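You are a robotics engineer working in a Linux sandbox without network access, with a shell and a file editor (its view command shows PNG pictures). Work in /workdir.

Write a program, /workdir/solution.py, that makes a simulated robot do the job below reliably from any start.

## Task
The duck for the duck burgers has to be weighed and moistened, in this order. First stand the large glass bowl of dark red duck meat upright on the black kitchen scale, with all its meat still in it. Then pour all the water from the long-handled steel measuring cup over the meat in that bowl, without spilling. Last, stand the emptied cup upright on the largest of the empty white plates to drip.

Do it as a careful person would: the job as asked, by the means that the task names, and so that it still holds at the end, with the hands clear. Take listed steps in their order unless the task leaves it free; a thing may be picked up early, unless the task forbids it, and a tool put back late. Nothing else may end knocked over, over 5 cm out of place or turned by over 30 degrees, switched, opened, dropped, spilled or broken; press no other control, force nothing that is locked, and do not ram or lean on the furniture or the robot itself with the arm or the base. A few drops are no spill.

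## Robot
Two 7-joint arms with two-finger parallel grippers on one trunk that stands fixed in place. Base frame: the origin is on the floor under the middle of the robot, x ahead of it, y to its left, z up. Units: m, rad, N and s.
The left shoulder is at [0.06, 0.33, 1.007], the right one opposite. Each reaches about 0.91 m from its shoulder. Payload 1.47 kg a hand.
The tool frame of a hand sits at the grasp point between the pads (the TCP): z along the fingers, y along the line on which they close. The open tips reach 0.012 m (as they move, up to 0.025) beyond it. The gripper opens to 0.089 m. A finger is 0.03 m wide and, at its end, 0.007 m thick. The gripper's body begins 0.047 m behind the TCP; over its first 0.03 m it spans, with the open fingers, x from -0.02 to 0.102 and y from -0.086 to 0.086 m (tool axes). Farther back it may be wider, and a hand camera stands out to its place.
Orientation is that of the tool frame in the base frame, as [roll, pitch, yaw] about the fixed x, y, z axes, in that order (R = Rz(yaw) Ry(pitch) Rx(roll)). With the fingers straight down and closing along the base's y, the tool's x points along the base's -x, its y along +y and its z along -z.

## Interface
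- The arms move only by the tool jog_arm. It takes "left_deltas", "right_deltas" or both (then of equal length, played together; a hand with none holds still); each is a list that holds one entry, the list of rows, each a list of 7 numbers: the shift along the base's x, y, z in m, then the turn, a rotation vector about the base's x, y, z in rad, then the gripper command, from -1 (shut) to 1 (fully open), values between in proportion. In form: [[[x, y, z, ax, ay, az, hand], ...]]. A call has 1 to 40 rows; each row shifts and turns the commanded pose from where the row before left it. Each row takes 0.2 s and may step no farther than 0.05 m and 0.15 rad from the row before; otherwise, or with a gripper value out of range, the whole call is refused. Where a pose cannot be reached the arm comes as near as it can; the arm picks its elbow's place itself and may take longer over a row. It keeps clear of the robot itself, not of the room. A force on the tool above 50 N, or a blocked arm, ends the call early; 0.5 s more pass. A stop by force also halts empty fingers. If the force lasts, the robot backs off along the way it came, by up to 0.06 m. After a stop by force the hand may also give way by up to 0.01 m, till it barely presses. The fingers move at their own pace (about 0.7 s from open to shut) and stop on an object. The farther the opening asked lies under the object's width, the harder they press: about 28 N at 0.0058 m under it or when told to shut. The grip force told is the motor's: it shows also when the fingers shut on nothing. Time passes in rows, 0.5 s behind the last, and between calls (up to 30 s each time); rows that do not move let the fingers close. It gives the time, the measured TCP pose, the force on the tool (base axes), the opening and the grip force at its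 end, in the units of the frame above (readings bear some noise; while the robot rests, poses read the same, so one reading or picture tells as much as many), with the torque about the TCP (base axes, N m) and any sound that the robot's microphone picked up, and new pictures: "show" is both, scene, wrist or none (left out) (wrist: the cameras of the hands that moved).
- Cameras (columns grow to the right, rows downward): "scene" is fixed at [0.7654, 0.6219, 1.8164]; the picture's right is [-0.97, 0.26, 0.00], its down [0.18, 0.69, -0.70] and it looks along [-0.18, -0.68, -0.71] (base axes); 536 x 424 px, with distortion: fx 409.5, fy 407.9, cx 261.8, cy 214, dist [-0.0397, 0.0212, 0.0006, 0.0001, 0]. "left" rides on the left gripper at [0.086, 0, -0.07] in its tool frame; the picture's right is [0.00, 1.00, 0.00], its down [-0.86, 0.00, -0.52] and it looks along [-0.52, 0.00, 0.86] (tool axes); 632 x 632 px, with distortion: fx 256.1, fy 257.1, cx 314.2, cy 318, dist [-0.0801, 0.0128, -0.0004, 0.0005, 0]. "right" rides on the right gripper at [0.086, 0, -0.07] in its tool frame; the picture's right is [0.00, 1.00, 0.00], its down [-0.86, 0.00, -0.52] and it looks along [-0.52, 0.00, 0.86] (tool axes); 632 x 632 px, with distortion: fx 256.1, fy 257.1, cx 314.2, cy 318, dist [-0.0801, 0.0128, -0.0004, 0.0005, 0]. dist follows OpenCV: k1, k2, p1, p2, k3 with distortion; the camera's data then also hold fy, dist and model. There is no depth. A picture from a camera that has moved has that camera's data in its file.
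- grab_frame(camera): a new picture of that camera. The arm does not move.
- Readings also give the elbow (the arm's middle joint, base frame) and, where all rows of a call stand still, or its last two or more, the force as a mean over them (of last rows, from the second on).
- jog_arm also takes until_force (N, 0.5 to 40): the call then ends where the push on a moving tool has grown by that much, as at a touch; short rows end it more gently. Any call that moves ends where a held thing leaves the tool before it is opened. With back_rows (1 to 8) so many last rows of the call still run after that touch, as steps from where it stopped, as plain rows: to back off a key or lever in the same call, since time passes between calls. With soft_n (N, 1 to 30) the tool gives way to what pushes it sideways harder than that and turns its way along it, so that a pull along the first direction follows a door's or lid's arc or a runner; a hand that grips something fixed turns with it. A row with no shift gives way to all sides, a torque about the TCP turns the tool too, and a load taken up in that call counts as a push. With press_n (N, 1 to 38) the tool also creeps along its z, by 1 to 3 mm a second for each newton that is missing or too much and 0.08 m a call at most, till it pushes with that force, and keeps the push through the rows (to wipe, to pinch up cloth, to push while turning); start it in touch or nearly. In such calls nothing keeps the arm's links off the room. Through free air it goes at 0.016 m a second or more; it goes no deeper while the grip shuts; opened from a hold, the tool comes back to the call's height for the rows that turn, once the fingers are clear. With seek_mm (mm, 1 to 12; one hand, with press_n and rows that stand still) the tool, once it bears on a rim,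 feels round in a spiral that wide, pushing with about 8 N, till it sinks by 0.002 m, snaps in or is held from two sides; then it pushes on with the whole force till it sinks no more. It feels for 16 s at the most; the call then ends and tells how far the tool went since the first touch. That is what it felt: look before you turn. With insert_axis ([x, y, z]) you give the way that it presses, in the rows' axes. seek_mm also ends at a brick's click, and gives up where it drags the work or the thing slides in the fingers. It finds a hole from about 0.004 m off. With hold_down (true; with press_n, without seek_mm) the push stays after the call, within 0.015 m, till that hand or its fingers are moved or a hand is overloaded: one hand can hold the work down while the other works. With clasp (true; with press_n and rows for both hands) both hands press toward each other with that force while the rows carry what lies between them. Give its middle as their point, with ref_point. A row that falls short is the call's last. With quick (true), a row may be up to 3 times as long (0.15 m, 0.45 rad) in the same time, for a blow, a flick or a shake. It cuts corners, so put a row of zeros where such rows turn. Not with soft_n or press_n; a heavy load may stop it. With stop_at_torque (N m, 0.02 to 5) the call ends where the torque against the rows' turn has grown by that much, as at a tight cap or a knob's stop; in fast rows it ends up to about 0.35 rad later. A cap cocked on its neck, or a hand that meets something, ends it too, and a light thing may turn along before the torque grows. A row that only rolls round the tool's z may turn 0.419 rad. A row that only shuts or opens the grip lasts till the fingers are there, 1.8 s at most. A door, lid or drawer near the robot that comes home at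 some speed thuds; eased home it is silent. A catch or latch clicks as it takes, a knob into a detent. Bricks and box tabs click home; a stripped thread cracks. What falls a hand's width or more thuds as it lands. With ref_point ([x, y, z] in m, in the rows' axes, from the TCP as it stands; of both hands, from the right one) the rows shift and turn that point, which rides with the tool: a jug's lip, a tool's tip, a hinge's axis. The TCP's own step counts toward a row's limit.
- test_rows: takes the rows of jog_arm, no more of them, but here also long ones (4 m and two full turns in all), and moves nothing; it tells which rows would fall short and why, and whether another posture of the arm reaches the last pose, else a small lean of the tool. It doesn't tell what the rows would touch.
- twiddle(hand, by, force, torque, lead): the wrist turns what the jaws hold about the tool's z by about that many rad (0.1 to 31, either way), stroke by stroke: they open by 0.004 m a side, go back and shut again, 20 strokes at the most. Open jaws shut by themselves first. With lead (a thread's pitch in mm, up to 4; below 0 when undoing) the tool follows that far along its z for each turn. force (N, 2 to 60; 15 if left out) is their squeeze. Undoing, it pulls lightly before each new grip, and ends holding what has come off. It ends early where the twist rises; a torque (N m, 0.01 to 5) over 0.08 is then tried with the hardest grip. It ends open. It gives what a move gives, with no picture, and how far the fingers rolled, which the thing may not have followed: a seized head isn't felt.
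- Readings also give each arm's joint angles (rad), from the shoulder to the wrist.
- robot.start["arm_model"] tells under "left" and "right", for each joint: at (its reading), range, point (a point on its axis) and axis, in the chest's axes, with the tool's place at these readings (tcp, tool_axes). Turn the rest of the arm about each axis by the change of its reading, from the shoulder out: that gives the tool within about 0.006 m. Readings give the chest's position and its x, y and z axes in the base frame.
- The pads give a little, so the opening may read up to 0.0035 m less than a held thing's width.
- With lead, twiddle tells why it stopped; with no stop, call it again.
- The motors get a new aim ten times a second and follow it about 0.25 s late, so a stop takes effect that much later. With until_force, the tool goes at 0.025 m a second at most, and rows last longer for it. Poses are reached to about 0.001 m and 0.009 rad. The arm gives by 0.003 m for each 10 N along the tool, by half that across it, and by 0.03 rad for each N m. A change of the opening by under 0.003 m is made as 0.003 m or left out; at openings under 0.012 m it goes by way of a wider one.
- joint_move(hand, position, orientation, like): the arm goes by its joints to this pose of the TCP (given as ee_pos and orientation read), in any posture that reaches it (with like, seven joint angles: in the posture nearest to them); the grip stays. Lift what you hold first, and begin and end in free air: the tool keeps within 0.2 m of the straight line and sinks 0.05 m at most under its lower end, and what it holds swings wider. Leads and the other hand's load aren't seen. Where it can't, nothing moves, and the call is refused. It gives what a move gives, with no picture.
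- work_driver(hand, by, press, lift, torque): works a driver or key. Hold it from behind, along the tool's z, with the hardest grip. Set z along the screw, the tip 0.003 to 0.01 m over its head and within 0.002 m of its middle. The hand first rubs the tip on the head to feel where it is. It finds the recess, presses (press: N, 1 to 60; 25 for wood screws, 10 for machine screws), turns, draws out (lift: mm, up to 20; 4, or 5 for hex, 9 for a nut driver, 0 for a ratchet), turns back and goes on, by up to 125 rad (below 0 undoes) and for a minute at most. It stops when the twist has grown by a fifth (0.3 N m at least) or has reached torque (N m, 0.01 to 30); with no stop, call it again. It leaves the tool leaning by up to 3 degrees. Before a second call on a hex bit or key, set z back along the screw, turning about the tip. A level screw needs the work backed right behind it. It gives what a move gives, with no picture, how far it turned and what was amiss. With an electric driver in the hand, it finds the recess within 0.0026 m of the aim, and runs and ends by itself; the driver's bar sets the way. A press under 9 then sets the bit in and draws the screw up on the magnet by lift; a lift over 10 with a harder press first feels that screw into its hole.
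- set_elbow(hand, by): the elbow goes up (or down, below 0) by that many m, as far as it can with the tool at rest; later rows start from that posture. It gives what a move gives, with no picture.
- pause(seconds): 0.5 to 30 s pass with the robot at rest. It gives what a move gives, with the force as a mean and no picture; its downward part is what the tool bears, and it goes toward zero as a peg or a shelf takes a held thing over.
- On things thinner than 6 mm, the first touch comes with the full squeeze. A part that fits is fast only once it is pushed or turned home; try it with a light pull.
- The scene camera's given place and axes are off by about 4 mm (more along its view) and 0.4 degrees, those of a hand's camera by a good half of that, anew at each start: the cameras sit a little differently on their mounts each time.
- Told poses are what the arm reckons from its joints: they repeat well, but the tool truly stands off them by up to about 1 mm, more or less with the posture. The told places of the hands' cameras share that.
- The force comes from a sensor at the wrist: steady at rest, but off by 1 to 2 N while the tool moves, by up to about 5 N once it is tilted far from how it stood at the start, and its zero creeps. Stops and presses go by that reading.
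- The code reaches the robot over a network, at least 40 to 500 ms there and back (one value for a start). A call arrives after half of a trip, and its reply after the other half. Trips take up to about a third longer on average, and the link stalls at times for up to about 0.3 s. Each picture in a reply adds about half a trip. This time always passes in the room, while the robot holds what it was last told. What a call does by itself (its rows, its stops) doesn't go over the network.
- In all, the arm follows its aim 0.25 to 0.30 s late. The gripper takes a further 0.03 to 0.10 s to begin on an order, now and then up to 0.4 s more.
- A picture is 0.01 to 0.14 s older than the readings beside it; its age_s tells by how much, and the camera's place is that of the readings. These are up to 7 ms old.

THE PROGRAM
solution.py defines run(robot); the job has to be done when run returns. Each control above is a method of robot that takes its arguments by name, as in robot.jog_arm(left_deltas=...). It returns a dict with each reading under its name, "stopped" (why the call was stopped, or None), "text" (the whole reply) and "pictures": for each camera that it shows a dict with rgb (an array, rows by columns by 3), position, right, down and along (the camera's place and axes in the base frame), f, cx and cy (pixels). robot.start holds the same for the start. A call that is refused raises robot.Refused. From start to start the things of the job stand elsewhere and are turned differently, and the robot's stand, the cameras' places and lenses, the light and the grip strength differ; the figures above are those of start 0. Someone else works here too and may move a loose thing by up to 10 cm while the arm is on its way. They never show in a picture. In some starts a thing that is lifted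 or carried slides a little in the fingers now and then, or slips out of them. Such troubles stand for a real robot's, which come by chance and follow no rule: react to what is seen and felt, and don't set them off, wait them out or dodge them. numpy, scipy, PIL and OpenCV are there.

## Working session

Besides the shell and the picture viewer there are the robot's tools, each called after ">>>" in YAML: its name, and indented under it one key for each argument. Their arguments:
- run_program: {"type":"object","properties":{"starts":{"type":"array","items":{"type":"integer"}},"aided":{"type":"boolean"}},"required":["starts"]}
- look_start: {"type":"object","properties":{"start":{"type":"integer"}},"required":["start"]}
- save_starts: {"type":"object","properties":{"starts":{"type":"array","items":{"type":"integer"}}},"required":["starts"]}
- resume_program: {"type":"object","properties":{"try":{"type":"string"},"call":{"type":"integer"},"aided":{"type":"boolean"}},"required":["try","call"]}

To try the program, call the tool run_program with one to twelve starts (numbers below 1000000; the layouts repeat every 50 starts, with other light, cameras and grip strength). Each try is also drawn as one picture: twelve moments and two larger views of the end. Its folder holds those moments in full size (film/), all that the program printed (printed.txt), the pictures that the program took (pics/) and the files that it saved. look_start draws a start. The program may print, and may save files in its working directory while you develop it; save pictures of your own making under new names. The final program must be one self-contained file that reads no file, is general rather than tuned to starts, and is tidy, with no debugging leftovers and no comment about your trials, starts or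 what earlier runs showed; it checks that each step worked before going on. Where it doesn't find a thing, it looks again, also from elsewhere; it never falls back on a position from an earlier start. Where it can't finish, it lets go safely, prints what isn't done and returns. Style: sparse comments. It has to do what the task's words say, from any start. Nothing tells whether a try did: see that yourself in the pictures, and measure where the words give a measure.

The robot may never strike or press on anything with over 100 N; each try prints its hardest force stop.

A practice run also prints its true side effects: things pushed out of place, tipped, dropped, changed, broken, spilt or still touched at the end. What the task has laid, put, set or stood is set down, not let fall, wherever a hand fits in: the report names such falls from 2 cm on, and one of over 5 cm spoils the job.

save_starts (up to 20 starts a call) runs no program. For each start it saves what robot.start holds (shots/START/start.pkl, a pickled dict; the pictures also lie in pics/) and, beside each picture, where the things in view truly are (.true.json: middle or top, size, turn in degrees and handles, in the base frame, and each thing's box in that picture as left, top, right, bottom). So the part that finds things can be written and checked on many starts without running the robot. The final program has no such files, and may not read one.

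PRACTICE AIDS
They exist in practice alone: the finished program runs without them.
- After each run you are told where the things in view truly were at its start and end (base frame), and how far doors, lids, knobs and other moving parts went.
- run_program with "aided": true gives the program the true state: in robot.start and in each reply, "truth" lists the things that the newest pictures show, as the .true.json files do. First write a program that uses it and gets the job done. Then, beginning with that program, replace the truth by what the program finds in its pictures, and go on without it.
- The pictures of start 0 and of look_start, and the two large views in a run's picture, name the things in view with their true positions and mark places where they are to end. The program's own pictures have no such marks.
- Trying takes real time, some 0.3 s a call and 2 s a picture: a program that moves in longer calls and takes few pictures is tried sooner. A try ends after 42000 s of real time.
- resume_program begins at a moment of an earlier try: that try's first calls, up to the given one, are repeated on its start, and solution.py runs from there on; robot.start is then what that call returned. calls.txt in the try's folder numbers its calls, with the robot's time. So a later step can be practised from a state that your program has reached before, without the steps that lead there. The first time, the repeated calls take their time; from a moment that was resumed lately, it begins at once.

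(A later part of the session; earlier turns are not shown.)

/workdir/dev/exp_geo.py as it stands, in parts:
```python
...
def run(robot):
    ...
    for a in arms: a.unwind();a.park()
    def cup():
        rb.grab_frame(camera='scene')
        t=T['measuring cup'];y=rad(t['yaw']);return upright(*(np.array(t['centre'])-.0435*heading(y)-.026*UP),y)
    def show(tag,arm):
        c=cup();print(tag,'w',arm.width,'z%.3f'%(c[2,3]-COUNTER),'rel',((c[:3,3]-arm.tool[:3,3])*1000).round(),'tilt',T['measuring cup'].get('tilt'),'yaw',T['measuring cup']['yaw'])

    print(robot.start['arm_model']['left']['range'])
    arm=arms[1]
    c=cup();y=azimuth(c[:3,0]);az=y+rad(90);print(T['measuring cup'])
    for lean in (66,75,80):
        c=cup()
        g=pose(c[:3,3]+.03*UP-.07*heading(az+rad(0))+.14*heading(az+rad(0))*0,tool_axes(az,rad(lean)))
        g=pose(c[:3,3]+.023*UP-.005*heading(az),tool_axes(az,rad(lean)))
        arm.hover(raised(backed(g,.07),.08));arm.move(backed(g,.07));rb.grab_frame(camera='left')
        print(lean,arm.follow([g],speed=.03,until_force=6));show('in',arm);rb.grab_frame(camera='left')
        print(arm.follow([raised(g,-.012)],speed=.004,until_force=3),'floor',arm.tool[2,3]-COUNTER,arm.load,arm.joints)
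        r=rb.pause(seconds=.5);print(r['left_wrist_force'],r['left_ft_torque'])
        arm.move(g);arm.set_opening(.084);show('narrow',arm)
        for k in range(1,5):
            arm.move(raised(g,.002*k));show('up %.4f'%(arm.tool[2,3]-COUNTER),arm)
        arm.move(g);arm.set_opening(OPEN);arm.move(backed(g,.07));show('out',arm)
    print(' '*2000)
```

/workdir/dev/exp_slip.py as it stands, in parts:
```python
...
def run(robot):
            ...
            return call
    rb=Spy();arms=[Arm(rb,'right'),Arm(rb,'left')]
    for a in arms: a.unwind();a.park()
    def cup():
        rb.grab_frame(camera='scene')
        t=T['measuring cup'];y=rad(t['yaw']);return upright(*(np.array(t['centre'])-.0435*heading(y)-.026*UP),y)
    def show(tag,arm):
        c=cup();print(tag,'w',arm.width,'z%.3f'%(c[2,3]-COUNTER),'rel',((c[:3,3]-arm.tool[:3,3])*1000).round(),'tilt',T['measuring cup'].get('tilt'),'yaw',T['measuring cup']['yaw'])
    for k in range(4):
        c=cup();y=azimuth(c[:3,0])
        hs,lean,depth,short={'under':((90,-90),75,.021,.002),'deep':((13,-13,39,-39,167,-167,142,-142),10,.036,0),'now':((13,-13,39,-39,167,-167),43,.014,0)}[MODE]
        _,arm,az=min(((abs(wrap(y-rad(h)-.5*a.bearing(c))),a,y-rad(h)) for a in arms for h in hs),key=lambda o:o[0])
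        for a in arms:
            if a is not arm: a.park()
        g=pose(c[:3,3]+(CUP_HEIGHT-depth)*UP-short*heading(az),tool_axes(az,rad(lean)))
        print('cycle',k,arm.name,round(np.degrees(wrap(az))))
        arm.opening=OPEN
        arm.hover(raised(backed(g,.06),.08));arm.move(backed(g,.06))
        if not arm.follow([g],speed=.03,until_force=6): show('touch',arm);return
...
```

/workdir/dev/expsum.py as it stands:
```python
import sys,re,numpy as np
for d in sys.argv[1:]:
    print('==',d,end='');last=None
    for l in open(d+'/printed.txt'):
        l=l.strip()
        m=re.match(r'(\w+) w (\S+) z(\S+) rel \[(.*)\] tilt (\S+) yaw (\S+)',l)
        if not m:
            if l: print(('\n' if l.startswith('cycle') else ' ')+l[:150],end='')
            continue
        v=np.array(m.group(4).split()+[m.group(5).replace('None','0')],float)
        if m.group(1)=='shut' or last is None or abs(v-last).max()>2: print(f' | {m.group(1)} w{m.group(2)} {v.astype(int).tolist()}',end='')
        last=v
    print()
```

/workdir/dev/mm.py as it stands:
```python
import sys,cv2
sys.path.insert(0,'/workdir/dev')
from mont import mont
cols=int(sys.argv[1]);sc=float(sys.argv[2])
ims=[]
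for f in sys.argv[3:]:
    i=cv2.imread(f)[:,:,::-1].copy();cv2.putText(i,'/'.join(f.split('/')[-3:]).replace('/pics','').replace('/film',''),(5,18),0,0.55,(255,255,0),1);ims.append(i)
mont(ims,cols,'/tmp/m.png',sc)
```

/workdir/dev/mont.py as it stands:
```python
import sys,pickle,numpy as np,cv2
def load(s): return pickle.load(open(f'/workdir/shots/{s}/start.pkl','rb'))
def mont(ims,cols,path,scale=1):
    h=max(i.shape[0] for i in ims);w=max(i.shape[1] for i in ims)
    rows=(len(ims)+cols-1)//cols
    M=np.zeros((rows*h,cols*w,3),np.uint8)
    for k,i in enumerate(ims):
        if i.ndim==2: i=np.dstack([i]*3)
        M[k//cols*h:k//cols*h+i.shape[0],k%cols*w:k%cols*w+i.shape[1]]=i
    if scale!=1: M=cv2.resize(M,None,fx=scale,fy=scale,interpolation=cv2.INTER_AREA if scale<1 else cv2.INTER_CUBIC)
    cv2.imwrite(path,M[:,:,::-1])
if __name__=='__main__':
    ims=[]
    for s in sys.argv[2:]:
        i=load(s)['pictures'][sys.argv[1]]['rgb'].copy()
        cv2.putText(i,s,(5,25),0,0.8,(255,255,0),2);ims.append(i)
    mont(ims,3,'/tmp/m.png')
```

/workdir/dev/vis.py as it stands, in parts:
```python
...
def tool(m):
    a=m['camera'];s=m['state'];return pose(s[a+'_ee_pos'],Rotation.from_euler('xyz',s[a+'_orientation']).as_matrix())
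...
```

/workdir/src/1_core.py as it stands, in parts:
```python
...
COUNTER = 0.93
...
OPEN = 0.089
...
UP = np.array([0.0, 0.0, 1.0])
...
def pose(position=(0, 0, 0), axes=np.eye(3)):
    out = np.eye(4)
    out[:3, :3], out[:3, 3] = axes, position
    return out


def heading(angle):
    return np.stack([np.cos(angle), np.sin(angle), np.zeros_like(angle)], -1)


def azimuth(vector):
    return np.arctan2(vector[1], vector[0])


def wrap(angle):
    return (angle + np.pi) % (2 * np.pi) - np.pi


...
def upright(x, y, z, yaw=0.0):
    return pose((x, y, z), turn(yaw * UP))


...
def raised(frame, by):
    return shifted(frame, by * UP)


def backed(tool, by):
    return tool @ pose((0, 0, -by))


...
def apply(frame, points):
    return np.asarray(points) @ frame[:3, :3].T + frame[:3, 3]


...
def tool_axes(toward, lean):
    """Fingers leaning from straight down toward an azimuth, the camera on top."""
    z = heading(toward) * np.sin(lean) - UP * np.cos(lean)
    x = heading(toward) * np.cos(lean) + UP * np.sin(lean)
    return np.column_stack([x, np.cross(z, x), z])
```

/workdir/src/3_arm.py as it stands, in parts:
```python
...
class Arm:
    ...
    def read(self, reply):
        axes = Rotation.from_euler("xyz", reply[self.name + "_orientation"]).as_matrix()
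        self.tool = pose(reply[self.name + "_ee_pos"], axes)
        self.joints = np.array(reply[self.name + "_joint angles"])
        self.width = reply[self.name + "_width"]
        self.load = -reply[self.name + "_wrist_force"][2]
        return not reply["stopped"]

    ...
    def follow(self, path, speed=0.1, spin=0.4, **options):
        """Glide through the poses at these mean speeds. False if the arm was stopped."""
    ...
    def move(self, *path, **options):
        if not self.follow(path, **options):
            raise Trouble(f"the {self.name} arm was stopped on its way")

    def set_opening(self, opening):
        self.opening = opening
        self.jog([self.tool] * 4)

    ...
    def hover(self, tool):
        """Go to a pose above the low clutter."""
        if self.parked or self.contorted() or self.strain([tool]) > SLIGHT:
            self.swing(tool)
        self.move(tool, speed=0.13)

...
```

>>> run_program:
  starts: [49]
  aided: true

```text
start 49: the program crashed; ended at 83 s after 63 calls; force stops 0; side effects: none; picture: runs/021_start49/film.png
truly, at the start (base frame, m): large glass bowl middle [0.92, -0.269, 0.968], turned 90.0 degrees; kitchen scale pan top [0.617, 0.215, 0.948], turned 90.0 degrees; measuring cup middle [0.604, -0.048, 0.956], turned -113.0 degrees; side plate top [0.84, 0.007, 0.936], turned -95.0 degrees; tomato ketchup bottle flip lid middle [0.565, 0.39, 1.13], turned to -0.0 degrees (shut 0.0, open 150.0); tomato ketchup bottle middle [0.565, 0.39, 1.028], turned 90.0 degrees; kitchen scale middle [0.635, 0.215, 0.939], turned 90.0 degrees
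truly, at the end (base frame, m): large glass bowl middle [0.92, -0.269, 0.968], turned 90.0 degrees; kitchen scale pan top [0.617, 0.215, 0.948], turned 90.0 degrees; measuring cup middle [0.616, -0.043, 0.956], turned -101.0 degrees; side plate top [0.84, 0.007, 0.936], turned -95.0 degrees; kitchen scale middle [0.635, 0.215, 0.939], turned 90.0 degrees; glass herb bowl middle [0.635, -0.25, 0.958], turned 90.0 degrees; side plate middle [0.84, 0.007, 0.94], turned -95.0 degrees; kitchen scale tare button middle [0.721, 0.27, 0.949], slid to -0.0 (shut 0.0, open 0.002); duck fat piece middle [0.742, -0.263, 0.967]; duck fat piece middle [0.767, -0.268, 0.947]; small glass bowl middle [0.768, -0.27, 0.956], turned 90.0 degrees; bun heel middle [0.83, 0.254, 0.938]; duck fat piece middle [0.794, -0.276, 0.962]; tomato ketchup bottle middle [0.565, 0.39, 1.028], turned 90.0 degrees; tomato ketchup bottle flip lid middle [0.565, 0.39, 1.13], turned to -0.0 degrees (shut 0.0, open 150.0); scoop thumb lever middle [0.744, -0.368, 0.949], turned to -0.0 degrees (shut 0.0, open 12.0)
truly, parts that move: tomato ketchup bottle flip lid turns from 0 (shut) to 150 (open) degrees: -0 at the start, -0 to -0 on the way, -0 at the end; kitchen scale tare button slides from 0 (shut) to 2 (open) mm: -0 at the start, -0 to -0 on the way, -0 at the end; scoop thumb lever turns from 0 (shut) to 12 (open) degrees: -0 at the start, -0 to -0 on the way, -0 at the end
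[[-3.05433, 3.05433], [-2.02458, 2.05949], [-3.05433, 3.05433], [-0.05236, 3.15905], [-3.05433, 3.05433], [-1.65806, 3.10669], [-3.05433, 3.05433]]
{'name': 'measuring cup', 'centre': [0.604, -0.048, 0.956], 'size': [0.165, 0.078, 0.052], 'yaw': -113.0, 'tilt': 0, 'foot_top_z': [0.93, 0.982], 'handles': [[0.585, -0.093, 0.98]]}
66 True
in w 0.0888 z-0.000 rel [  5.  -2. -23.] tilt 0 yaw -113.0
False floor 0.018799999999999928 -1.3 [-1.576 -0.96   1.799  2.183 -0.518 -0.749  1.272]
[0.3, -0.5, 0.9] [0.18, 0.18, 0.06]
narrow w 0.084 z-0.000 rel [  5.  -2. -23.] tilt 0 yaw -113.0
up 0.0248 w 0.084 z-0.000 rel [  5.  -2. -25.] tilt 0 yaw -113.0
up 0.0275 w 0.084 z-0.000 rel [  4.  -1. -28.] tilt 0 yaw -112.0
up 0.0285 w 0.084 z-0.000 rel [  6.   0. -29.] tilt 0 yaw -113.0
up 0.0310 w 0.084 z0.001 rel [  6.   1. -30.] tilt 1 yaw -112.0
out w 0.0888 z-0.000 rel [ 66. -24. -51.] tilt 0 yaw -112.0
75 False
in w 0.0888 z-0.000 rel [ 28. -12. -32.] tilt 0 yaw -112.0
False floor 0.03069999999999995 -1.2 [-1.504 -1.021  1.81   2.327 -0.218 -0.897  1.108]
[1.0, -0.6, 3.1] [0.29, 0.36, 0.05]
narrow w 0.084 z-0.000 rel [ 10.  -3. -30.] tilt 0 yaw -111.0
up 0.0296 w 0.084 z-0.000 rel [  9.  -2. -30.] tilt 0 yaw -110.0
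up 0.0314 w 0.084 z-0.000 rel [  8.  -0. -31.] tilt 0 yaw -109.0
up 0.0321 w 0.084 z-0.000 rel [  9.  -0. -32.] tilt 0 yaw -109.0
up 0.0321 w 0.084 z-0.000 rel [  9.   1. -32.] tilt 0 yaw -109.0
Traceback (most recent call last):
  File "solution.py", line 331, in run
    arm.move(g);arm.set_opening(OPEN);arm.move(backed(g,.07));show('out',arm)
                                      ~~~~~~~~^^^^^^^^^^^^^^^
  File "solution.py", line 229, in move
    if not self.follow(path, **options):
           ~~~~~~~~~~~^^^^^^^^^^^^^^^^^
  File "solution.py", line 225, in follow
    raise Trouble(f"the {self.name} arm fell short of its aim")
<run_path>.Trouble: the left arm fell short of its aim
```

```bash
cd /workdir && cut -c1-400 runs/021_*/printed.txt; ls runs/021_*/pics/*left.png runs/021_*/film
```

```text
[[-3.05433, 3.05433], [-2.02458, 2.05949], [-3.05433, 3.05433], [-0.05236, 3.15905], [-3.05433, 3.05433], [-1.65806, 3.10669], [-3.05433, 3.05433]]
{'name': 'measuring cup', 'centre': [0.604, -0.048, 0.956], 'size': [0.165, 0.078, 0.052], 'yaw': -113.0, 'tilt': 0, 'foot_top_z': [0.93, 0.982], 'handles': [[0.585, -0.093, 0.98]]}
66 True
in w 0.0888 z-0.000 rel [  5.  -2. -23.] tilt 0 yaw -113.0
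False floor 0.018799999999999928 -1.3 [-1.576 -0.96   1.799  2.183 -0.518 -0.749  1.272]
[0.3, -0.5, 0.9] [0.18, 0.18, 0.06]
narrow w 0.084 z-0.000 rel [  5.  -2. -23.] tilt 0 yaw -113.0
up 0.0248 w 0.084 z-0.000 rel [  5.  -2. -25.] tilt 0 yaw -113.0
up 0.0275 w 0.084 z-0.000 rel [  4.  -1. -28.] tilt 0 yaw -112.0
up 0.0285 w 0.084 z-0.000 rel [  6.   0. -29.] tilt 0 yaw -113.0
up 0.0310 w 0.084 z0.001 rel [  6.   1. -30.] tilt 1 yaw -112.0
out w 0.0888 z-0.000 rel [ 66. -24. -51.] tilt 0 yaw -112.0
75 False
in w 0.0888 z-0.000 rel [ 28. -12. -32.] tilt 0 yaw -112.0
False floor 0.03069999999999995 -1.2 [-1.504 -1.021  1.81   2.327 -0.218 -0.897  1.108]
[1.0, -0.6, 3.1] [0.29, 0.36, 0.05]
narrow w 0.084 z-0.000 rel [ 10.  -3. -30.] tilt 0 yaw -111.0
up 0.0296 w 0.084 z-0.000 rel [  9.  -2. -30.] tilt 0 yaw -110.0
up 0.0314 w 0.084 z-0.000 rel [  8.  -0. -31.] tilt 0 yaw -109.0
up 0.0321 w 0.084 z-0.000 rel [  9.  -0. -32.] tilt 0 yaw -109.0
up 0.0321 w 0.084 z-0.000 rel [  9.   1. -32.] tilt 0 yaw -109.0
Traceback (most recent call last):
  File "solution.py", line 331, in run
    arm.move(g);arm.set_opening(OPEN);arm.move(backed(g,.07));show('out',arm)
                                      ~~~~~~~~^^^^^^^^^^^^^^^
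  File "solution.py", line 229, in move
    if not self.follow(path, **options):
           ~~~~~~~~~~~^^^^^^^^^^^^^^^^^
  File "solution.py", line 225, in follow
    raise Trouble(f"the {self.name} arm fell short of its aim")
<run_path>.Trouble: the left arm fell short of its aim
runs/021_start49/pics/000_left.png
runs/021_start49/pics/021_left.png
runs/021_start49/pics/025_left.png
runs/021_start49/pics/052_left.png
runs/021_start49/pics/056_left.png

runs/021_start49/film:
00_0s.png
01_12s.png
02_24s.png
03_30s.png
04_44s.png
05_47s.png
06_51s.png
07_55s.png
08_68s.png
09_73s.png
10_77s.png
11_83s.png
```

```bash
cd /workdir && sed -i "s/^MODE=.*/MODE='under'/; s/((90,-90),75,.021,.002)/((90,-90),66,.0255,.002)/" dev/exp_slip.py && cat src/1_core.py src/3_arm.py dev/exp_slip.py > solution.py
```

```text
(no output)
```

>>> run_program:
  starts: [8,8,49,15,7,35]
  aided: true

```text
start 8: the program ran to its end; ended at 163 s after 104 calls; force stops 0; side effects: none; picture: runs/022_start8/film.png
truly, at the start (base frame, m): large glass bowl middle [0.941, -0.257, 0.968], turned -92.0 degrees; kitchen scale pan top [0.617, 0.215, 0.948], turned 90.0 degrees; measuring cup middle [0.572, -0.006, 0.956], turned -104.0 degrees; side plate top [0.85, 0.06, 0.936], turned 90.0 degrees; tomato ketchup bottle flip lid middle [0.565, 0.39, 1.13], turned to -0.0 degrees (shut 0.0, open 150.0); half burger wrapper middle [0.686, -0.729, 0.947], its own corners [[0.684, -0.714, 0.934], [0.694, -0.717, 0.936], [0.698, -0.761, 0.93], [0.692, -0.763, 0.93]], 39% lying open
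truly, at the end (base frame, m): large glass bowl middle [0.941, -0.257, 0.968], turned -92.0 degrees; kitchen scale pan top [0.617, 0.215, 0.948], turned 90.0 degrees; measuring cup middle [0.552, -0.015, 0.956], turned -114.0 degrees; side plate top [0.85, 0.06, 0.936], turned 90.0 degrees; kitchen scale middle [0.635, 0.215, 0.939], turned 90.0 degrees; kitchen scale tare button middle [0.721, 0.27, 0.949], slid to -0.0 (shut 0.0, open 0.002); glass herb bowl middle [0.635, -0.25, 0.958], turned 90.0 degrees; tomato ketchup bottle middle [0.565, 0.39, 1.028], turned 90.0 degrees; tomato ketchup bottle flip lid middle [0.565, 0.39, 1.13], turned to -0.0 degrees (shut 0.0, open 150.0); side plate middle [0.85, 0.06, 0.94], turned 90.0 degrees; bun heel middle [0.83, 0.254, 0.938]; duck fat piece middle [0.742, -0.263, 0.967]; small glass bowl middle [0.768, -0.27, 0.956], turned 90.0 degrees; duck fat piece middle [0.767, -0.268, 0.947]; duck fat piece middle [0.794, -0.276, 0.962]; mild mustard bottle middle [0.56, 0.49, 1.022], turned 90.0 degrees
truly, parts that move: tomato ketchup bottle flip lid turns from 0 (shut) to 150 (open) degrees: -0 at the start, -0 to -0 on the way, -0 at the end; kitchen scale tare button slides from 0 (shut) to 2 (open) mm: -0 at the start, -0 to -0 on the way, -0 at the end; scoop thumb lever turns from 0 (shut) to 12 (open) degrees: -0 at the start, -0 to -0 on the way, -0 at the end
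.0
back w 0.0769 z0.133 rel [  5.  -2. -23.] tilt 2 yaw -119.0
down w 0.076 z0.033 rel [  6.  -3. -24.] tilt 2 yaw -115.0
cycle 3 left -25
shut w 0.0775 z0.003 rel [  4.  -2. -24.] tilt 3 yaw -113.0
lift w 0.0775 z0.024 rel [  4.  -2. -23.] tilt 3 yaw -113.0
rise w 0.0775 z0.133 rel [  4.  -3. -23.] tilt 3 yaw -113.0
side w 0.0775 z0.133 rel [  4.  -2. -24.] tilt 3 yaw -114.0
back w 0.0775 z0.133 rel [  4.  -3. -24.] tilt 3 yaw -113.0
down w 0.0775 z0.034 rel [  4.  -2. -22.] tilt 3 yaw -113.0

start 49: the program ran to its end; ended at 163 s after 103 calls; force stops 0; side effects: none; picture: runs/022_start49/film.png
truly, at the start (base frame, m): large glass bowl middle [0.92, -0.269, 0.968], turned 90.0 degrees; kitchen scale pan top [0.617, 0.215, 0.948], turned 90.0 degrees; measuring cup middle [0.604, -0.048, 0.956], turned -113.0 degrees; side plate top [0.84, 0.007, 0.936], turned -95.0 degrees; tomato ketchup bottle flip lid middle [0.565, 0.39, 1.13], turned to -0.0 degrees (shut 0.0, open 150.0); tomato ketchup bottle middle [0.565, 0.39, 1.028], turned 90.0 degrees; kitchen scale middle [0.635, 0.215, 0.939], turned 90.0 degrees
truly, at the end (base frame, m): large glass bowl middle [0.92, -0.269, 0.968], turned 90.0 degrees; kitchen scale pan top [0.617, 0.215, 0.948], turned 90.0 degrees; measuring cup middle [0.633, -0.051, 0.956], turned -93.0 degrees; side plate top [0.84, 0.007, 0.936], turned -95.0 degrees; kitchen scale middle [0.635, 0.215, 0.939], turned 90.0 degrees; glass herb bowl middle [0.635, -0.25, 0.958], turned 90.0 degrees; side plate middle [0.84, 0.007, 0.94], turned -95.0 degrees; kitchen scale tare button middle [0.721, 0.27, 0.949], slid to -0.0 (shut 0.0, open 0.002); duck fat piece middle [0.742, -0.263, 0.967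]; small glass bowl middle [0.768, -0.27, 0.956], turned 90.0 degrees; duck fat piece middle [0.767, -0.268, 0.947]; duck fat piece middle [0.794, -0.276, 0.962]; bun heel middle [0.83, 0.254, 0.938]; tomato ketchup bottle middle [0.565, 0.39, 1.028], turned 90.0 degrees; tomato ketchup bottle flip lid middle [0.565, 0.39, 1.13], turned to -0.0 degrees (shut 0.0, open 150.0); duck meat piece middle [0.886, -0.268, 0.973]
truly, parts that move: tomato ketchup bottle flip lid turns from 0 (shut) to 150 (open) degrees: -0 at the start, -0 to -0 on the way, -0 at the end; kitchen scale tare button slides from 0 (shut) to 2 (open) mm: -0 at the start, -0 to -0 on the way, -0 at the end; scoop thumb lever turns from 0 (shut) to 12 (open) degrees: -0 at the start, -0 to -0 on the way, -0 at the end
104.0
back w 0.0776 z0.131 rel [  6.  -1. -25.] tilt 1 yaw -104.0
down w 0.0776 z0.032 rel [  6.  -0. -25.] tilt 1 yaw -104.0
cycle 3 left -14
shut w 0.0776 z0.003 rel [  5.  -0. -24.] tilt 2 yaw -100.0
lift w 0.0776 z0.023 rel [  5.   0. -24.] tilt 2 yaw -100.0
rise w 0.0767 z0.132 rel [  5.   0. -24.] tilt 1 yaw -99.0
side w 0.0767 z0.132 rel [  5.   0. -24.] tilt 1 yaw -99.0
back w 0.0767 z0.132 rel [  6.   1. -25.] tilt 1 yaw -99.0
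down w 0.0756 z0.032 rel [  6.   0. -24.] tilt 2 yaw -94.0

start 15: the program ran to its end; ended at 161 s after 104 calls; force stops 0; side effects: none; picture: runs/022_start15/film.png
truly, at the start (base frame, m): large glass bowl middle [0.92, -0.269, 0.968], turned 90.0 degrees; kitchen scale pan top [0.617, 0.215, 0.948], turned 90.0 degrees; measuring cup middle [0.613, -0.025, 0.956], turned -134.0 degrees; side plate top [0.843, -0.012, 0.936], turned 5.0 degrees; tomato ketchup bottle flip lid middle [0.565, 0.39, 1.13], turned to -0.0 degrees (shut 0.0, open 150.0); tomato ketchup bottle middle [0.565, 0.39, 1.028], turned 90.0 degrees; kitchen scale middle [0.635, 0.215, 0.939], turned 90.0 degrees; mild mustard bottle middle [0.56, 0.49, 1.022], turned 90.0 degrees
truly, at the end (base frame, m): large glass bowl middle [0.92, -0.269, 0.968], turned 90.0 degrees; kitchen scale pan top [0.617, 0.215, 0.948], turned 90.0 degrees; measuring cup middle [0.623, -0.037, 0.956], turned -125.0 degrees; side plate top [0.843, -0.012, 0.936], turned 5.0 degrees; kitchen scale middle [0.635, 0.215, 0.939], turned 90.0 degrees; side plate middle [0.843, -0.012, 0.94], turned 5.0 degrees; kitchen scale tare button middle [0.721, 0.27, 0.949], slid to -0.0 (shut 0.0, open 0.002); glass herb bowl middle [0.635, -0.25, 0.958], turned 90.0 degrees; bun heel middle [0.83, 0.255, 0.938]; duck fat piece middle [0.742, -0.262, 0.967]; tomato ketchup bottle middle [0.565, 0.39, 1.028], turned 90.0 degrees; small glass bowl middle [0.768, -0.27, 0.956], turned 90.0 degrees; duck fat piece middle [0.767, -0.268, 0.947]; tomato ketchup bottle flip lid middle [0.565, 0.39, 1.13], turned to -0.0 degrees (shut 0.0, open 150.0); duck fat piece middle [0.794, -0.276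, 0.962]; bun crown middle [0.936, 0.256, 0.943]
truly, parts that move: tomato ketchup bottle flip lid turns from 0 (shut) to 150 (open) degrees: -0 at the start, -0 to -0 on the way, -0 at the end; kitchen scale tare button slides from 0 (shut) to 2 (open) mm: -0 at the start, -0 to -0 on the way, -0 at the end; scoop thumb lever turns from 0 (shut) to 12 (open) degrees: -0 at the start, -0 to -0 on the way, -0 at the end
 -131.0
back w 0.0773 z0.133 rel [  3.  -3. -24.] tilt 1 yaw -130.0
down w 0.0763 z0.033 rel [  4.  -4. -23.] tilt 2 yaw -126.0
cycle 3 left -37
shut w 0.078 z0.004 rel [  2.  -4. -23.] tilt 4 yaw -125.0
lift w 0.078 z0.024 rel [  2.  -3. -22.] tilt 4 yaw -124.0
rise w 0.078 z0.136 rel [  2.  -3. -22.] tilt 4 yaw -124.0
side w 0.078 z0.133 rel [  2.  -3. -22.] tilt 4 yaw -124.0
back w 0.078 z0.135 rel [  2.  -3. -22.] tilt 4 yaw -124.0
down w 0.078 z0.034 rel [  2.  -3. -22.] tilt 4 yaw -124.0

start 7: the program ran to its end; ended at 158 s after 103 calls; force stops 0; side effects: none; picture: runs/022_start7/film.png
truly, at the start (base frame, m): large glass bowl middle [0.92, -0.269, 0.968], turned 90.0 degrees; kitchen scale pan top [0.617, 0.215, 0.948], turned 90.0 degrees; measuring cup middle [0.555, -0.017, 0.956], turned 77.0 degrees; side plate top [0.852, -0.051, 0.936], turned -98.0 degrees; tomato ketchup bottle flip lid middle [0.565, 0.39, 1.13], turned to -0.0 degrees (shut 0.0, open 150.0)
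truly, at the end (base frame, m): large glass bowl middle [0.92, -0.269, 0.968], turned 90.0 degrees; kitchen scale pan top [0.617, 0.215, 0.948], turned 90.0 degrees; measuring cup middle [0.536, 0.011, 0.956], turned 77.0 degrees; side plate top [0.852, -0.051, 0.936], turned -98.0 degrees; glass herb bowl middle [0.635, -0.25, 0.958], turned 90.0 degrees; kitchen scale middle [0.635, 0.215, 0.939], turned 90.0 degrees; duck fat piece middle [0.742, -0.263, 0.967]; small glass bowl middle [0.768, -0.27, 0.956], turned 90.0 degrees; duck fat piece middle [0.767, -0.268, 0.947]; side plate middle [0.852, -0.051, 0.94], turned -98.0 degrees; kitchen scale tare button middle [0.721, 0.27, 0.949], slid to -0.0 (shut 0.0, open 0.002); duck fat piece middle [0.794, -0.276, 0.962]; tomato ketchup bottle middle [0.565, 0.39, 1.028], turned 90.0 degrees; tomato ketchup bottle flip lid middle [0.565, 0.39, 1.13], turned to -0.0 degrees (shut 0.0, open 150.0); scoop thumb lever middle [0.744, -0.368, 0.949], turned to -0.0 degrees (shut 0.0, open 12.0)
truly, parts that move: tomato ketchup bottle flip lid turns from 0 (shut) to 150 (open) degrees: -0 at the start, -0 to -0 on the way, -0 at the end; kitchen scale tare button slides from 0 (shut) to 2 (open) mm: -0 at the start, -0 to -0 on the way, -0 at the end; scoop thumb lever turns from 0 (shut) to 12 (open) degrees: -0 at the start, -0 to -0 on the way, -0 at the end
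lt 2 yaw 78.0
back w 0.0775 z0.133 rel [  5.  -1. -24.] tilt 2 yaw 78.0
down w 0.0775 z0.032 rel [  5.  -1. -24.] tilt 2 yaw 78.0
cycle 3 left -12
shut w 0.0775 z0.003 rel [  4.  -2. -24.] tilt 2 yaw 76.0
lift w 0.0784 z0.021 rel [  1.  -0. -26.] tilt 17 yaw 76.0
rise w 0.0784 z0.131 rel [ -0.  -0. -26.] tilt 18 yaw 76.0
side w 0.0784 z0.130 rel [  0.   0. -26.] tilt 17 yaw 76.0
back w 0.0784 z0.131 rel [  1.   0. -26.] tilt 17 yaw 76.0
down w 0.078 z0.030 rel [  0.  -1. -26.] tilt 17 yaw 76.0

start 35: the program ran to its end; ended at 156 s after 99 calls; force stops 0; side effects: none; picture: runs/022_start35/film.png
truly, at the start (base frame, m): large glass bowl middle [0.92, -0.319, 0.968], turned 90.0 degrees; kitchen scale pan top [0.617, 0.165, 0.948], turned 90.0 degrees; measuring cup middle [0.662, -0.073, 0.956], turned 115.0 degrees; side plate top [0.85, 0.01, 0.936], turned 90.0 degrees; tomato ketchup bottle flip lid middle [0.565, 0.34, 1.13], turned to -0.0 degrees (shut 0.0, open 150.0)
truly, at the end (base frame, m): large glass bowl middle [0.92, -0.319, 0.968], turned 90.0 degrees; kitchen scale pan top [0.617, 0.165, 0.948], turned 90.0 degrees; measuring cup middle [0.682, -0.07, 0.956], turned 104.0 degrees; side plate top [0.85, 0.01, 0.936], turned 90.0 degrees; glass herb bowl middle [0.635, -0.3, 0.958], turned 90.0 degrees; duck fat piece middle [0.742, -0.313, 0.967]; small glass bowl middle [0.768, -0.32, 0.956], turned 90.0 degrees; duck fat piece middle [0.767, -0.318, 0.947]; duck fat piece middle [0.794, -0.326, 0.962]; side plate middle [0.85, 0.01, 0.94], turned 90.0 degrees; tomato ketchup bottle flip lid middle [0.565, 0.34, 1.13], turned to -0.0 degrees (shut 0.0, open 150.0); kitchen scale middle [0.635, 0.165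, 0.939], turned 90.0 degrees; duck meat piece middle [0.886, -0.318, 0.973]; scoop thumb lever middle [0.744, -0.418, 0.949], turned to -0.0 degrees (shut 0.0, open 12.0); duck meat piece middle [0.92, -0.318, 0.948]; portion scoop middle [0.779, -0.444, 0.942], turned 97.0 degrees
truly, parts that move: tomato ketchup bottle flip lid turns from 0 (shut) to 150 (open) degrees: -0 at the start, -0 to -0 on the way, -0 at the end; scoop thumb lever turns from 0 (shut) to 12 (open) degrees: -0 at the start, -0 to -0 on the way, -0 at the end; kitchen scale tare button slides from 0 (shut) to 2 (open) mm: -0 at the start, -0 to -0 on the way, -0 at the end
yaw 106.0
back w 0.0776 z0.132 rel [  5.   1. -24.] tilt 2 yaw 106.0
down w 0.0776 z0.032 rel [  5.   1. -25.] tilt 2 yaw 106.0
cycle 3 right 16
shut w 0.0776 z0.003 rel [  4.   0. -23.] tilt 2 yaw 104.0
lift w 0.0776 z0.023 rel [  4.   0. -23.] tilt 2 yaw 104.0
rise w 0.0776 z0.134 rel [  5.   0. -23.] tilt 2 yaw 104.0
side w 0.0773 z0.132 rel [  4.   0. -24.] tilt 0 yaw 104.0
back w 0.0773 z0.133 rel [  5.  -0. -24.] tilt 1 yaw 105.0
down w 0.0773 z0.032 rel [  4.  -0. -24.] tilt 1 yaw 104.0
```

```bash
cd /workdir && python3 dev/expsum.py runs/022_*
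```

```text
== runs/022_start15
cycle 0 left -44 | shut w0.0775 [2, -4, -25, 2]
cycle 1 left -43 | shut w0.0775 [2, -3, -24, 3]
cycle 2 left -42 | shut w0.0775 [3, -4, -23, 2]
cycle 3 left -37 | shut w0.078 [2, -4, -23, 4]
== runs/022_start35
cycle 0 right 25 | shut w0.0776 [5, 1, -24, 2]
cycle 1 right 22 | shut w0.0776 [5, 1, -25, 3]
cycle 2 right 19 | shut w0.0776 [5, 1, -24, 2]
cycle 3 right 16 | shut w0.0776 [4, 0, -23, 2]
== runs/022_start49
cycle 0 left -23 | shut w0.0776 [6, -1, -25, 2]
cycle 1 left -19 | shut w0.0776 [5, -1, -24, 1]
cycle 2 left -17 | shut w0.0776 [6, 0, -25, 1]
cycle 3 left -14 | shut w0.0776 [5, 0, -24, 2]
== runs/022_start7
cycle 0 left -13 | shut w0.0775 [5, -1, -24, 2] | rise w0.0784 [1, 0, -26, 17]
cycle 1 left -9 | shut w0.0775 [5, -2, -24, 2]
cycle 2 left -10 | shut w0.0775 [5, -1, -24, 2]
cycle 3 left -12 | shut w0.0775 [4, -2, -24, 2] | lift w0.0784 [1, 0, -26, 17]
== runs/022_start8
cycle 0 left -14 | shut w0.0775 [3, -1, -24, 2] | rise w0.0784 [-1, -1, -26, 18]
cycle 1 left -36 | shut w0.0775 [4, -2, -24, 3]
cycle 2 left -34 | shut w0.0775 [4, -3, -24, 2]
cycle 3 left -25 | shut w0.0775 [4, -2, -24, 3]
```

```bash
cd /workdir && python3 - <<'E'
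s=open('dev/exp_slip.py').read()
head=s[:s.index('    for k in range(4):')]
open('dev/exp_geo.py','w').write(head+'''
    arm=arms[1]
    def show(tag,arm):
        rb.grab_frame(camera='scene');t=T['measuring cup'];F=upright(*arm.tool[:2,3],COUNTER,azimuth(arm.tool[:3,2]))
        print('  ',tag,'w',arm.width,'tcp%.1f'%((arm.tool[2,3]-COUNTER)*1000),'c',(apply(inv(F),t['centre'])*1000).round(),'h',(apply(inv(F),t['handles'][0])*1000).round(),'tilt',t['tilt'],'yaw%.0f'%np.degrees(wrap(rad(t['yaw'])-azimuth(arm.tool[:3,2]))),t['foot_top_z'])
    first=True
    for lean,z,short,h in ((66,.023,.006,90),(66,.023,.002,90),(66,.026,.006,90),(66,.023,.004,103),(66,.026,.004,77),(62,.024,.005,90)):
        c=cup();az=azimuth(c[:3,0])+rad(h);print(lean,z,short,h)
        g=pose(c[:3,3]+z*UP-short*heading(az),tool_axes(az,rad(lean)))
        if first: arm.hover(raised(backed(g,.07),.08))
        arm.move(backed(g,.07))
        arm.follow([g],speed=.03,until_force=6);show('in',arm)
        for w in(.083,.06):
            arm.set_opening(w);show('shut',arm)
        rb.grab_frame(camera='left')
        if first:
            o=arms[0];o.hover(pose(c[:3,3]+.06*UP+.12*heading(az-rad(50)),tool_axes(az+rad(100),rad(45)))) if 0 else None
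        first=False
        arm.set_opening(OPEN);show('open',arm);arm.move(backed(g,.07))
    print(' '*2000)
''')
E
cat src/1_core.py src/3_arm.py dev/exp_geo.py > solution.py
```

```text
(no output)
```

>>> run_program:
  starts: [49]
  aided: true

```text
start 49: the program ran to its end; ended at 106 s after 84 calls; force stops 0; side effects: none; picture: runs/023_start49/film.png
truly, at the start (base frame, m): large glass bowl middle [0.92, -0.269, 0.968], turned 90.0 degrees; kitchen scale pan top [0.617, 0.215, 0.948], turned 90.0 degrees; measuring cup middle [0.604, -0.048, 0.956], turned -113.0 degrees; side plate top [0.84, 0.007, 0.936], turned -95.0 degrees; tomato ketchup bottle flip lid middle [0.565, 0.39, 1.13], turned to -0.0 degrees (shut 0.0, open 150.0); tomato ketchup bottle middle [0.565, 0.39, 1.028], turned 90.0 degrees; kitchen scale middle [0.635, 0.215, 0.939], turned 90.0 degrees
truly, at the end (base frame, m): large glass bowl middle [0.92, -0.269, 0.968], turned 90.0 degrees; kitchen scale pan top [0.617, 0.215, 0.948], turned 90.0 degrees; measuring cup middle [0.613, -0.044, 0.956], turned -109.0 degrees; side plate top [0.84, 0.007, 0.936], turned -95.0 degrees; kitchen scale middle [0.635, 0.215, 0.939], turned 90.0 degrees; glass herb bowl middle [0.635, -0.25, 0.958], turned 90.0 degrees; side plate middle [0.84, 0.007, 0.94], turned -95.0 degrees; kitchen scale tare button middle [0.721, 0.27, 0.949], slid to -0.0 (shut 0.0, open 0.002); duck fat piece middle [0.742, -0.263, 0.967]; duck fat piece middle [0.767, -0.268, 0.947]; small glass bowl middle [0.768, -0.27, 0.956], turned 90.0 degrees; bun heel middle [0.83, 0.254, 0.938]; tomato ketchup bottle middle [0.565, 0.39, 1.028], turned 90.0 degrees; duck fat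 piece middle [0.794, -0.276, 0.962]; tomato ketchup bottle flip lid middle [0.565, 0.39, 1.13], turned to -0.0 degrees (shut 0.0, open 150.0); scoop thumb lever middle [0.744, -0.368, 0.949], turned to -0.0 degrees (shut 0.0, open 12.0)
truly, parts that move: tomato ketchup bottle flip lid turns from 0 (shut) to 150 (open) degrees: -0 at the start, -0 to -0 on the way, -0 at the end; kitchen scale tare button slides from 0 (shut) to 2 (open) mm: -0 at the start, -0 to -0 on the way, -0 at the end; scoop thumb lever turns from 0 (shut) to 12 (open) degrees: -0 at the start, -0 to -0 on the way, -0 at the end
tilt 0 yaw-77 [0.93, 0.982]
   open w 0.0888 tcp25.7 c [ 15. -41.  26.] h [ 26. -87.  50.] tilt 0 yaw-77 [0.93, 0.982]
62 0.024 0.005 90
   in w 0.0888 tcp23.6 c [  4. -43.  26.] h [  5. -91.  50.] tilt 0 yaw-90 [0.93, 0.982]
   shut w 0.0829 tcp23.6 c [  4. -43.  26.] h [  5. -91.  50.] tilt 0 yaw-90 [0.93, 0.982]
   shut w 0.0773 tcp23.7 c [  6. -42.  26.] h [  6. -91.  50.] tilt 0 yaw-90 [0.93, 0.982]
   open w 0.0888 tcp23.7 c [  6. -42.  26.] h [  7. -90.  50.] tilt 0 yaw-89 [0.93, 0.982]
```

```bash
cd /workdir && cut -c1-200 runs/023_*/printed.txt; python3 dev/mm.py 2 0.9 $(ls runs/023_*/pics/*left.png | sed -n '2,3p')
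```

```text
66 0.023 0.006 90
   in w 0.0888 tcp23.2 c [  6. -44.  26.] h [  6. -93.  50.] tilt 0 yaw-90 [0.93, 0.982]
   shut w 0.0829 tcp23.2 c [  6. -43.  26.] h [  6. -92.  50.] tilt 0 yaw-90 [0.93, 0.982]
   shut w 0.0773 tcp23.4 c [  6. -42.  26.] h [  6. -90.  50.] tilt 0 yaw-89 [0.93, 0.982]
   open w 0.0888 tcp23.4 c [  6. -42.  26.] h [  6. -90.  50.] tilt 0 yaw-89 [0.93, 0.982]
66 0.023 0.002 90
   in w 0.0888 tcp22.6 c [  2. -44.  26.] h [  1. -93.  50.] tilt 0 yaw-90 [0.93, 0.982]
   shut w 0.0829 tcp22.6 c [  2. -44.  26.] h [  1. -93.  50.] tilt 0 yaw-90 [0.93, 0.982]
   shut w 0.0773 tcp22.7 c [  3. -42.  26.] h [  3. -90.  50.] tilt 0 yaw-90 [0.93, 0.982]
   open w 0.0888 tcp22.7 c [  3. -42.  26.] h [  3. -90.  50.] tilt 0 yaw-90 [0.93, 0.982]
66 0.026 0.006 90
   in w 0.0888 tcp25.8 c [  6. -43.  26.] h [  6. -92.  50.] tilt 0 yaw-90 [0.93, 0.982]
   shut w 0.0829 tcp25.7 c [  6. -43.  26.] h [  5. -92.  50.] tilt 0 yaw-90 [0.93, 0.982]
   shut w 0.0776 tcp25.7 c [  6. -43.  27.] h [  7. -91.  51.] tilt 1 yaw-89 [0.93, 0.984]
   open w 0.0888 tcp25.8 c [  6. -43.  26.] h [  7. -91.  50.] tilt 0 yaw-89 [0.93, 0.982]
66 0.023 0.004 103
   in w 0.0888 tcp22.9 c [ -6. -42.  26.] h [-17. -89.  50.] tilt 0 yaw-103 [0.93, 0.982]
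   shut w 0.0829 tcp22.9 c [ -6. -42.  26.] h [-17. -89.  50.] tilt 0 yaw-103 [0.93, 0.982]
   shut w 0.0756 tcp22.9 c [ -4. -41.  27.] h [-14. -88.  51.] tilt 1 yaw-102 [0.93, 0.984]
   open w 0.0888 tcp22.9 c [ -5. -41.  26.] h [-14. -88.  50.] tilt 0 yaw-102 [0.93, 0.982]
66 0.026 0.004 77
   in w 0.0888 tcp25.5 c [ 14. -42.  26.] h [ 26. -89.  50.] tilt 0 yaw-77 [0.93, 0.982]
   shut w 0.0829 tcp25.5 c [ 14. -42.  26.] h [ 26. -89.  50.] tilt 0 yaw-77 [0.93, 0.982]
   shut w 0.0759 tcp25.6 c [ 15. -41.  26.] h [ 26. -87.  50.] tilt 0 yaw-77 [0.93, 0.982]
   open w 0.0888 tcp25.7 c [ 15. -41.  26.] h [ 26. -87.  50.] tilt 0 yaw-77 [0.93, 0.982]
62 0.024 0.005 90
   in w 0.0888 tcp23.6 c [  4. -43.  26.] h [  5. -91.  50.] tilt 0 yaw-90 [0.93, 0.982]
   shut w 0.0829 tcp23.6 c [  4. -43.  26.] h [  5. -91.  50.] tilt 0 yaw-90 [0.93, 0.982]
   shut w 0.0773 tcp23.7 c [  6. -42.  26.] h [  6. -91.  50.] tilt 0 yaw-90 [0.93, 0.982]
   open w 0.0888 tcp23.7 c [  6. -42.  26.] h [  7. -90.  50.] tilt 0 yaw-89 [0.93, 0.982]
                                                                                                                                                                                                        
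```

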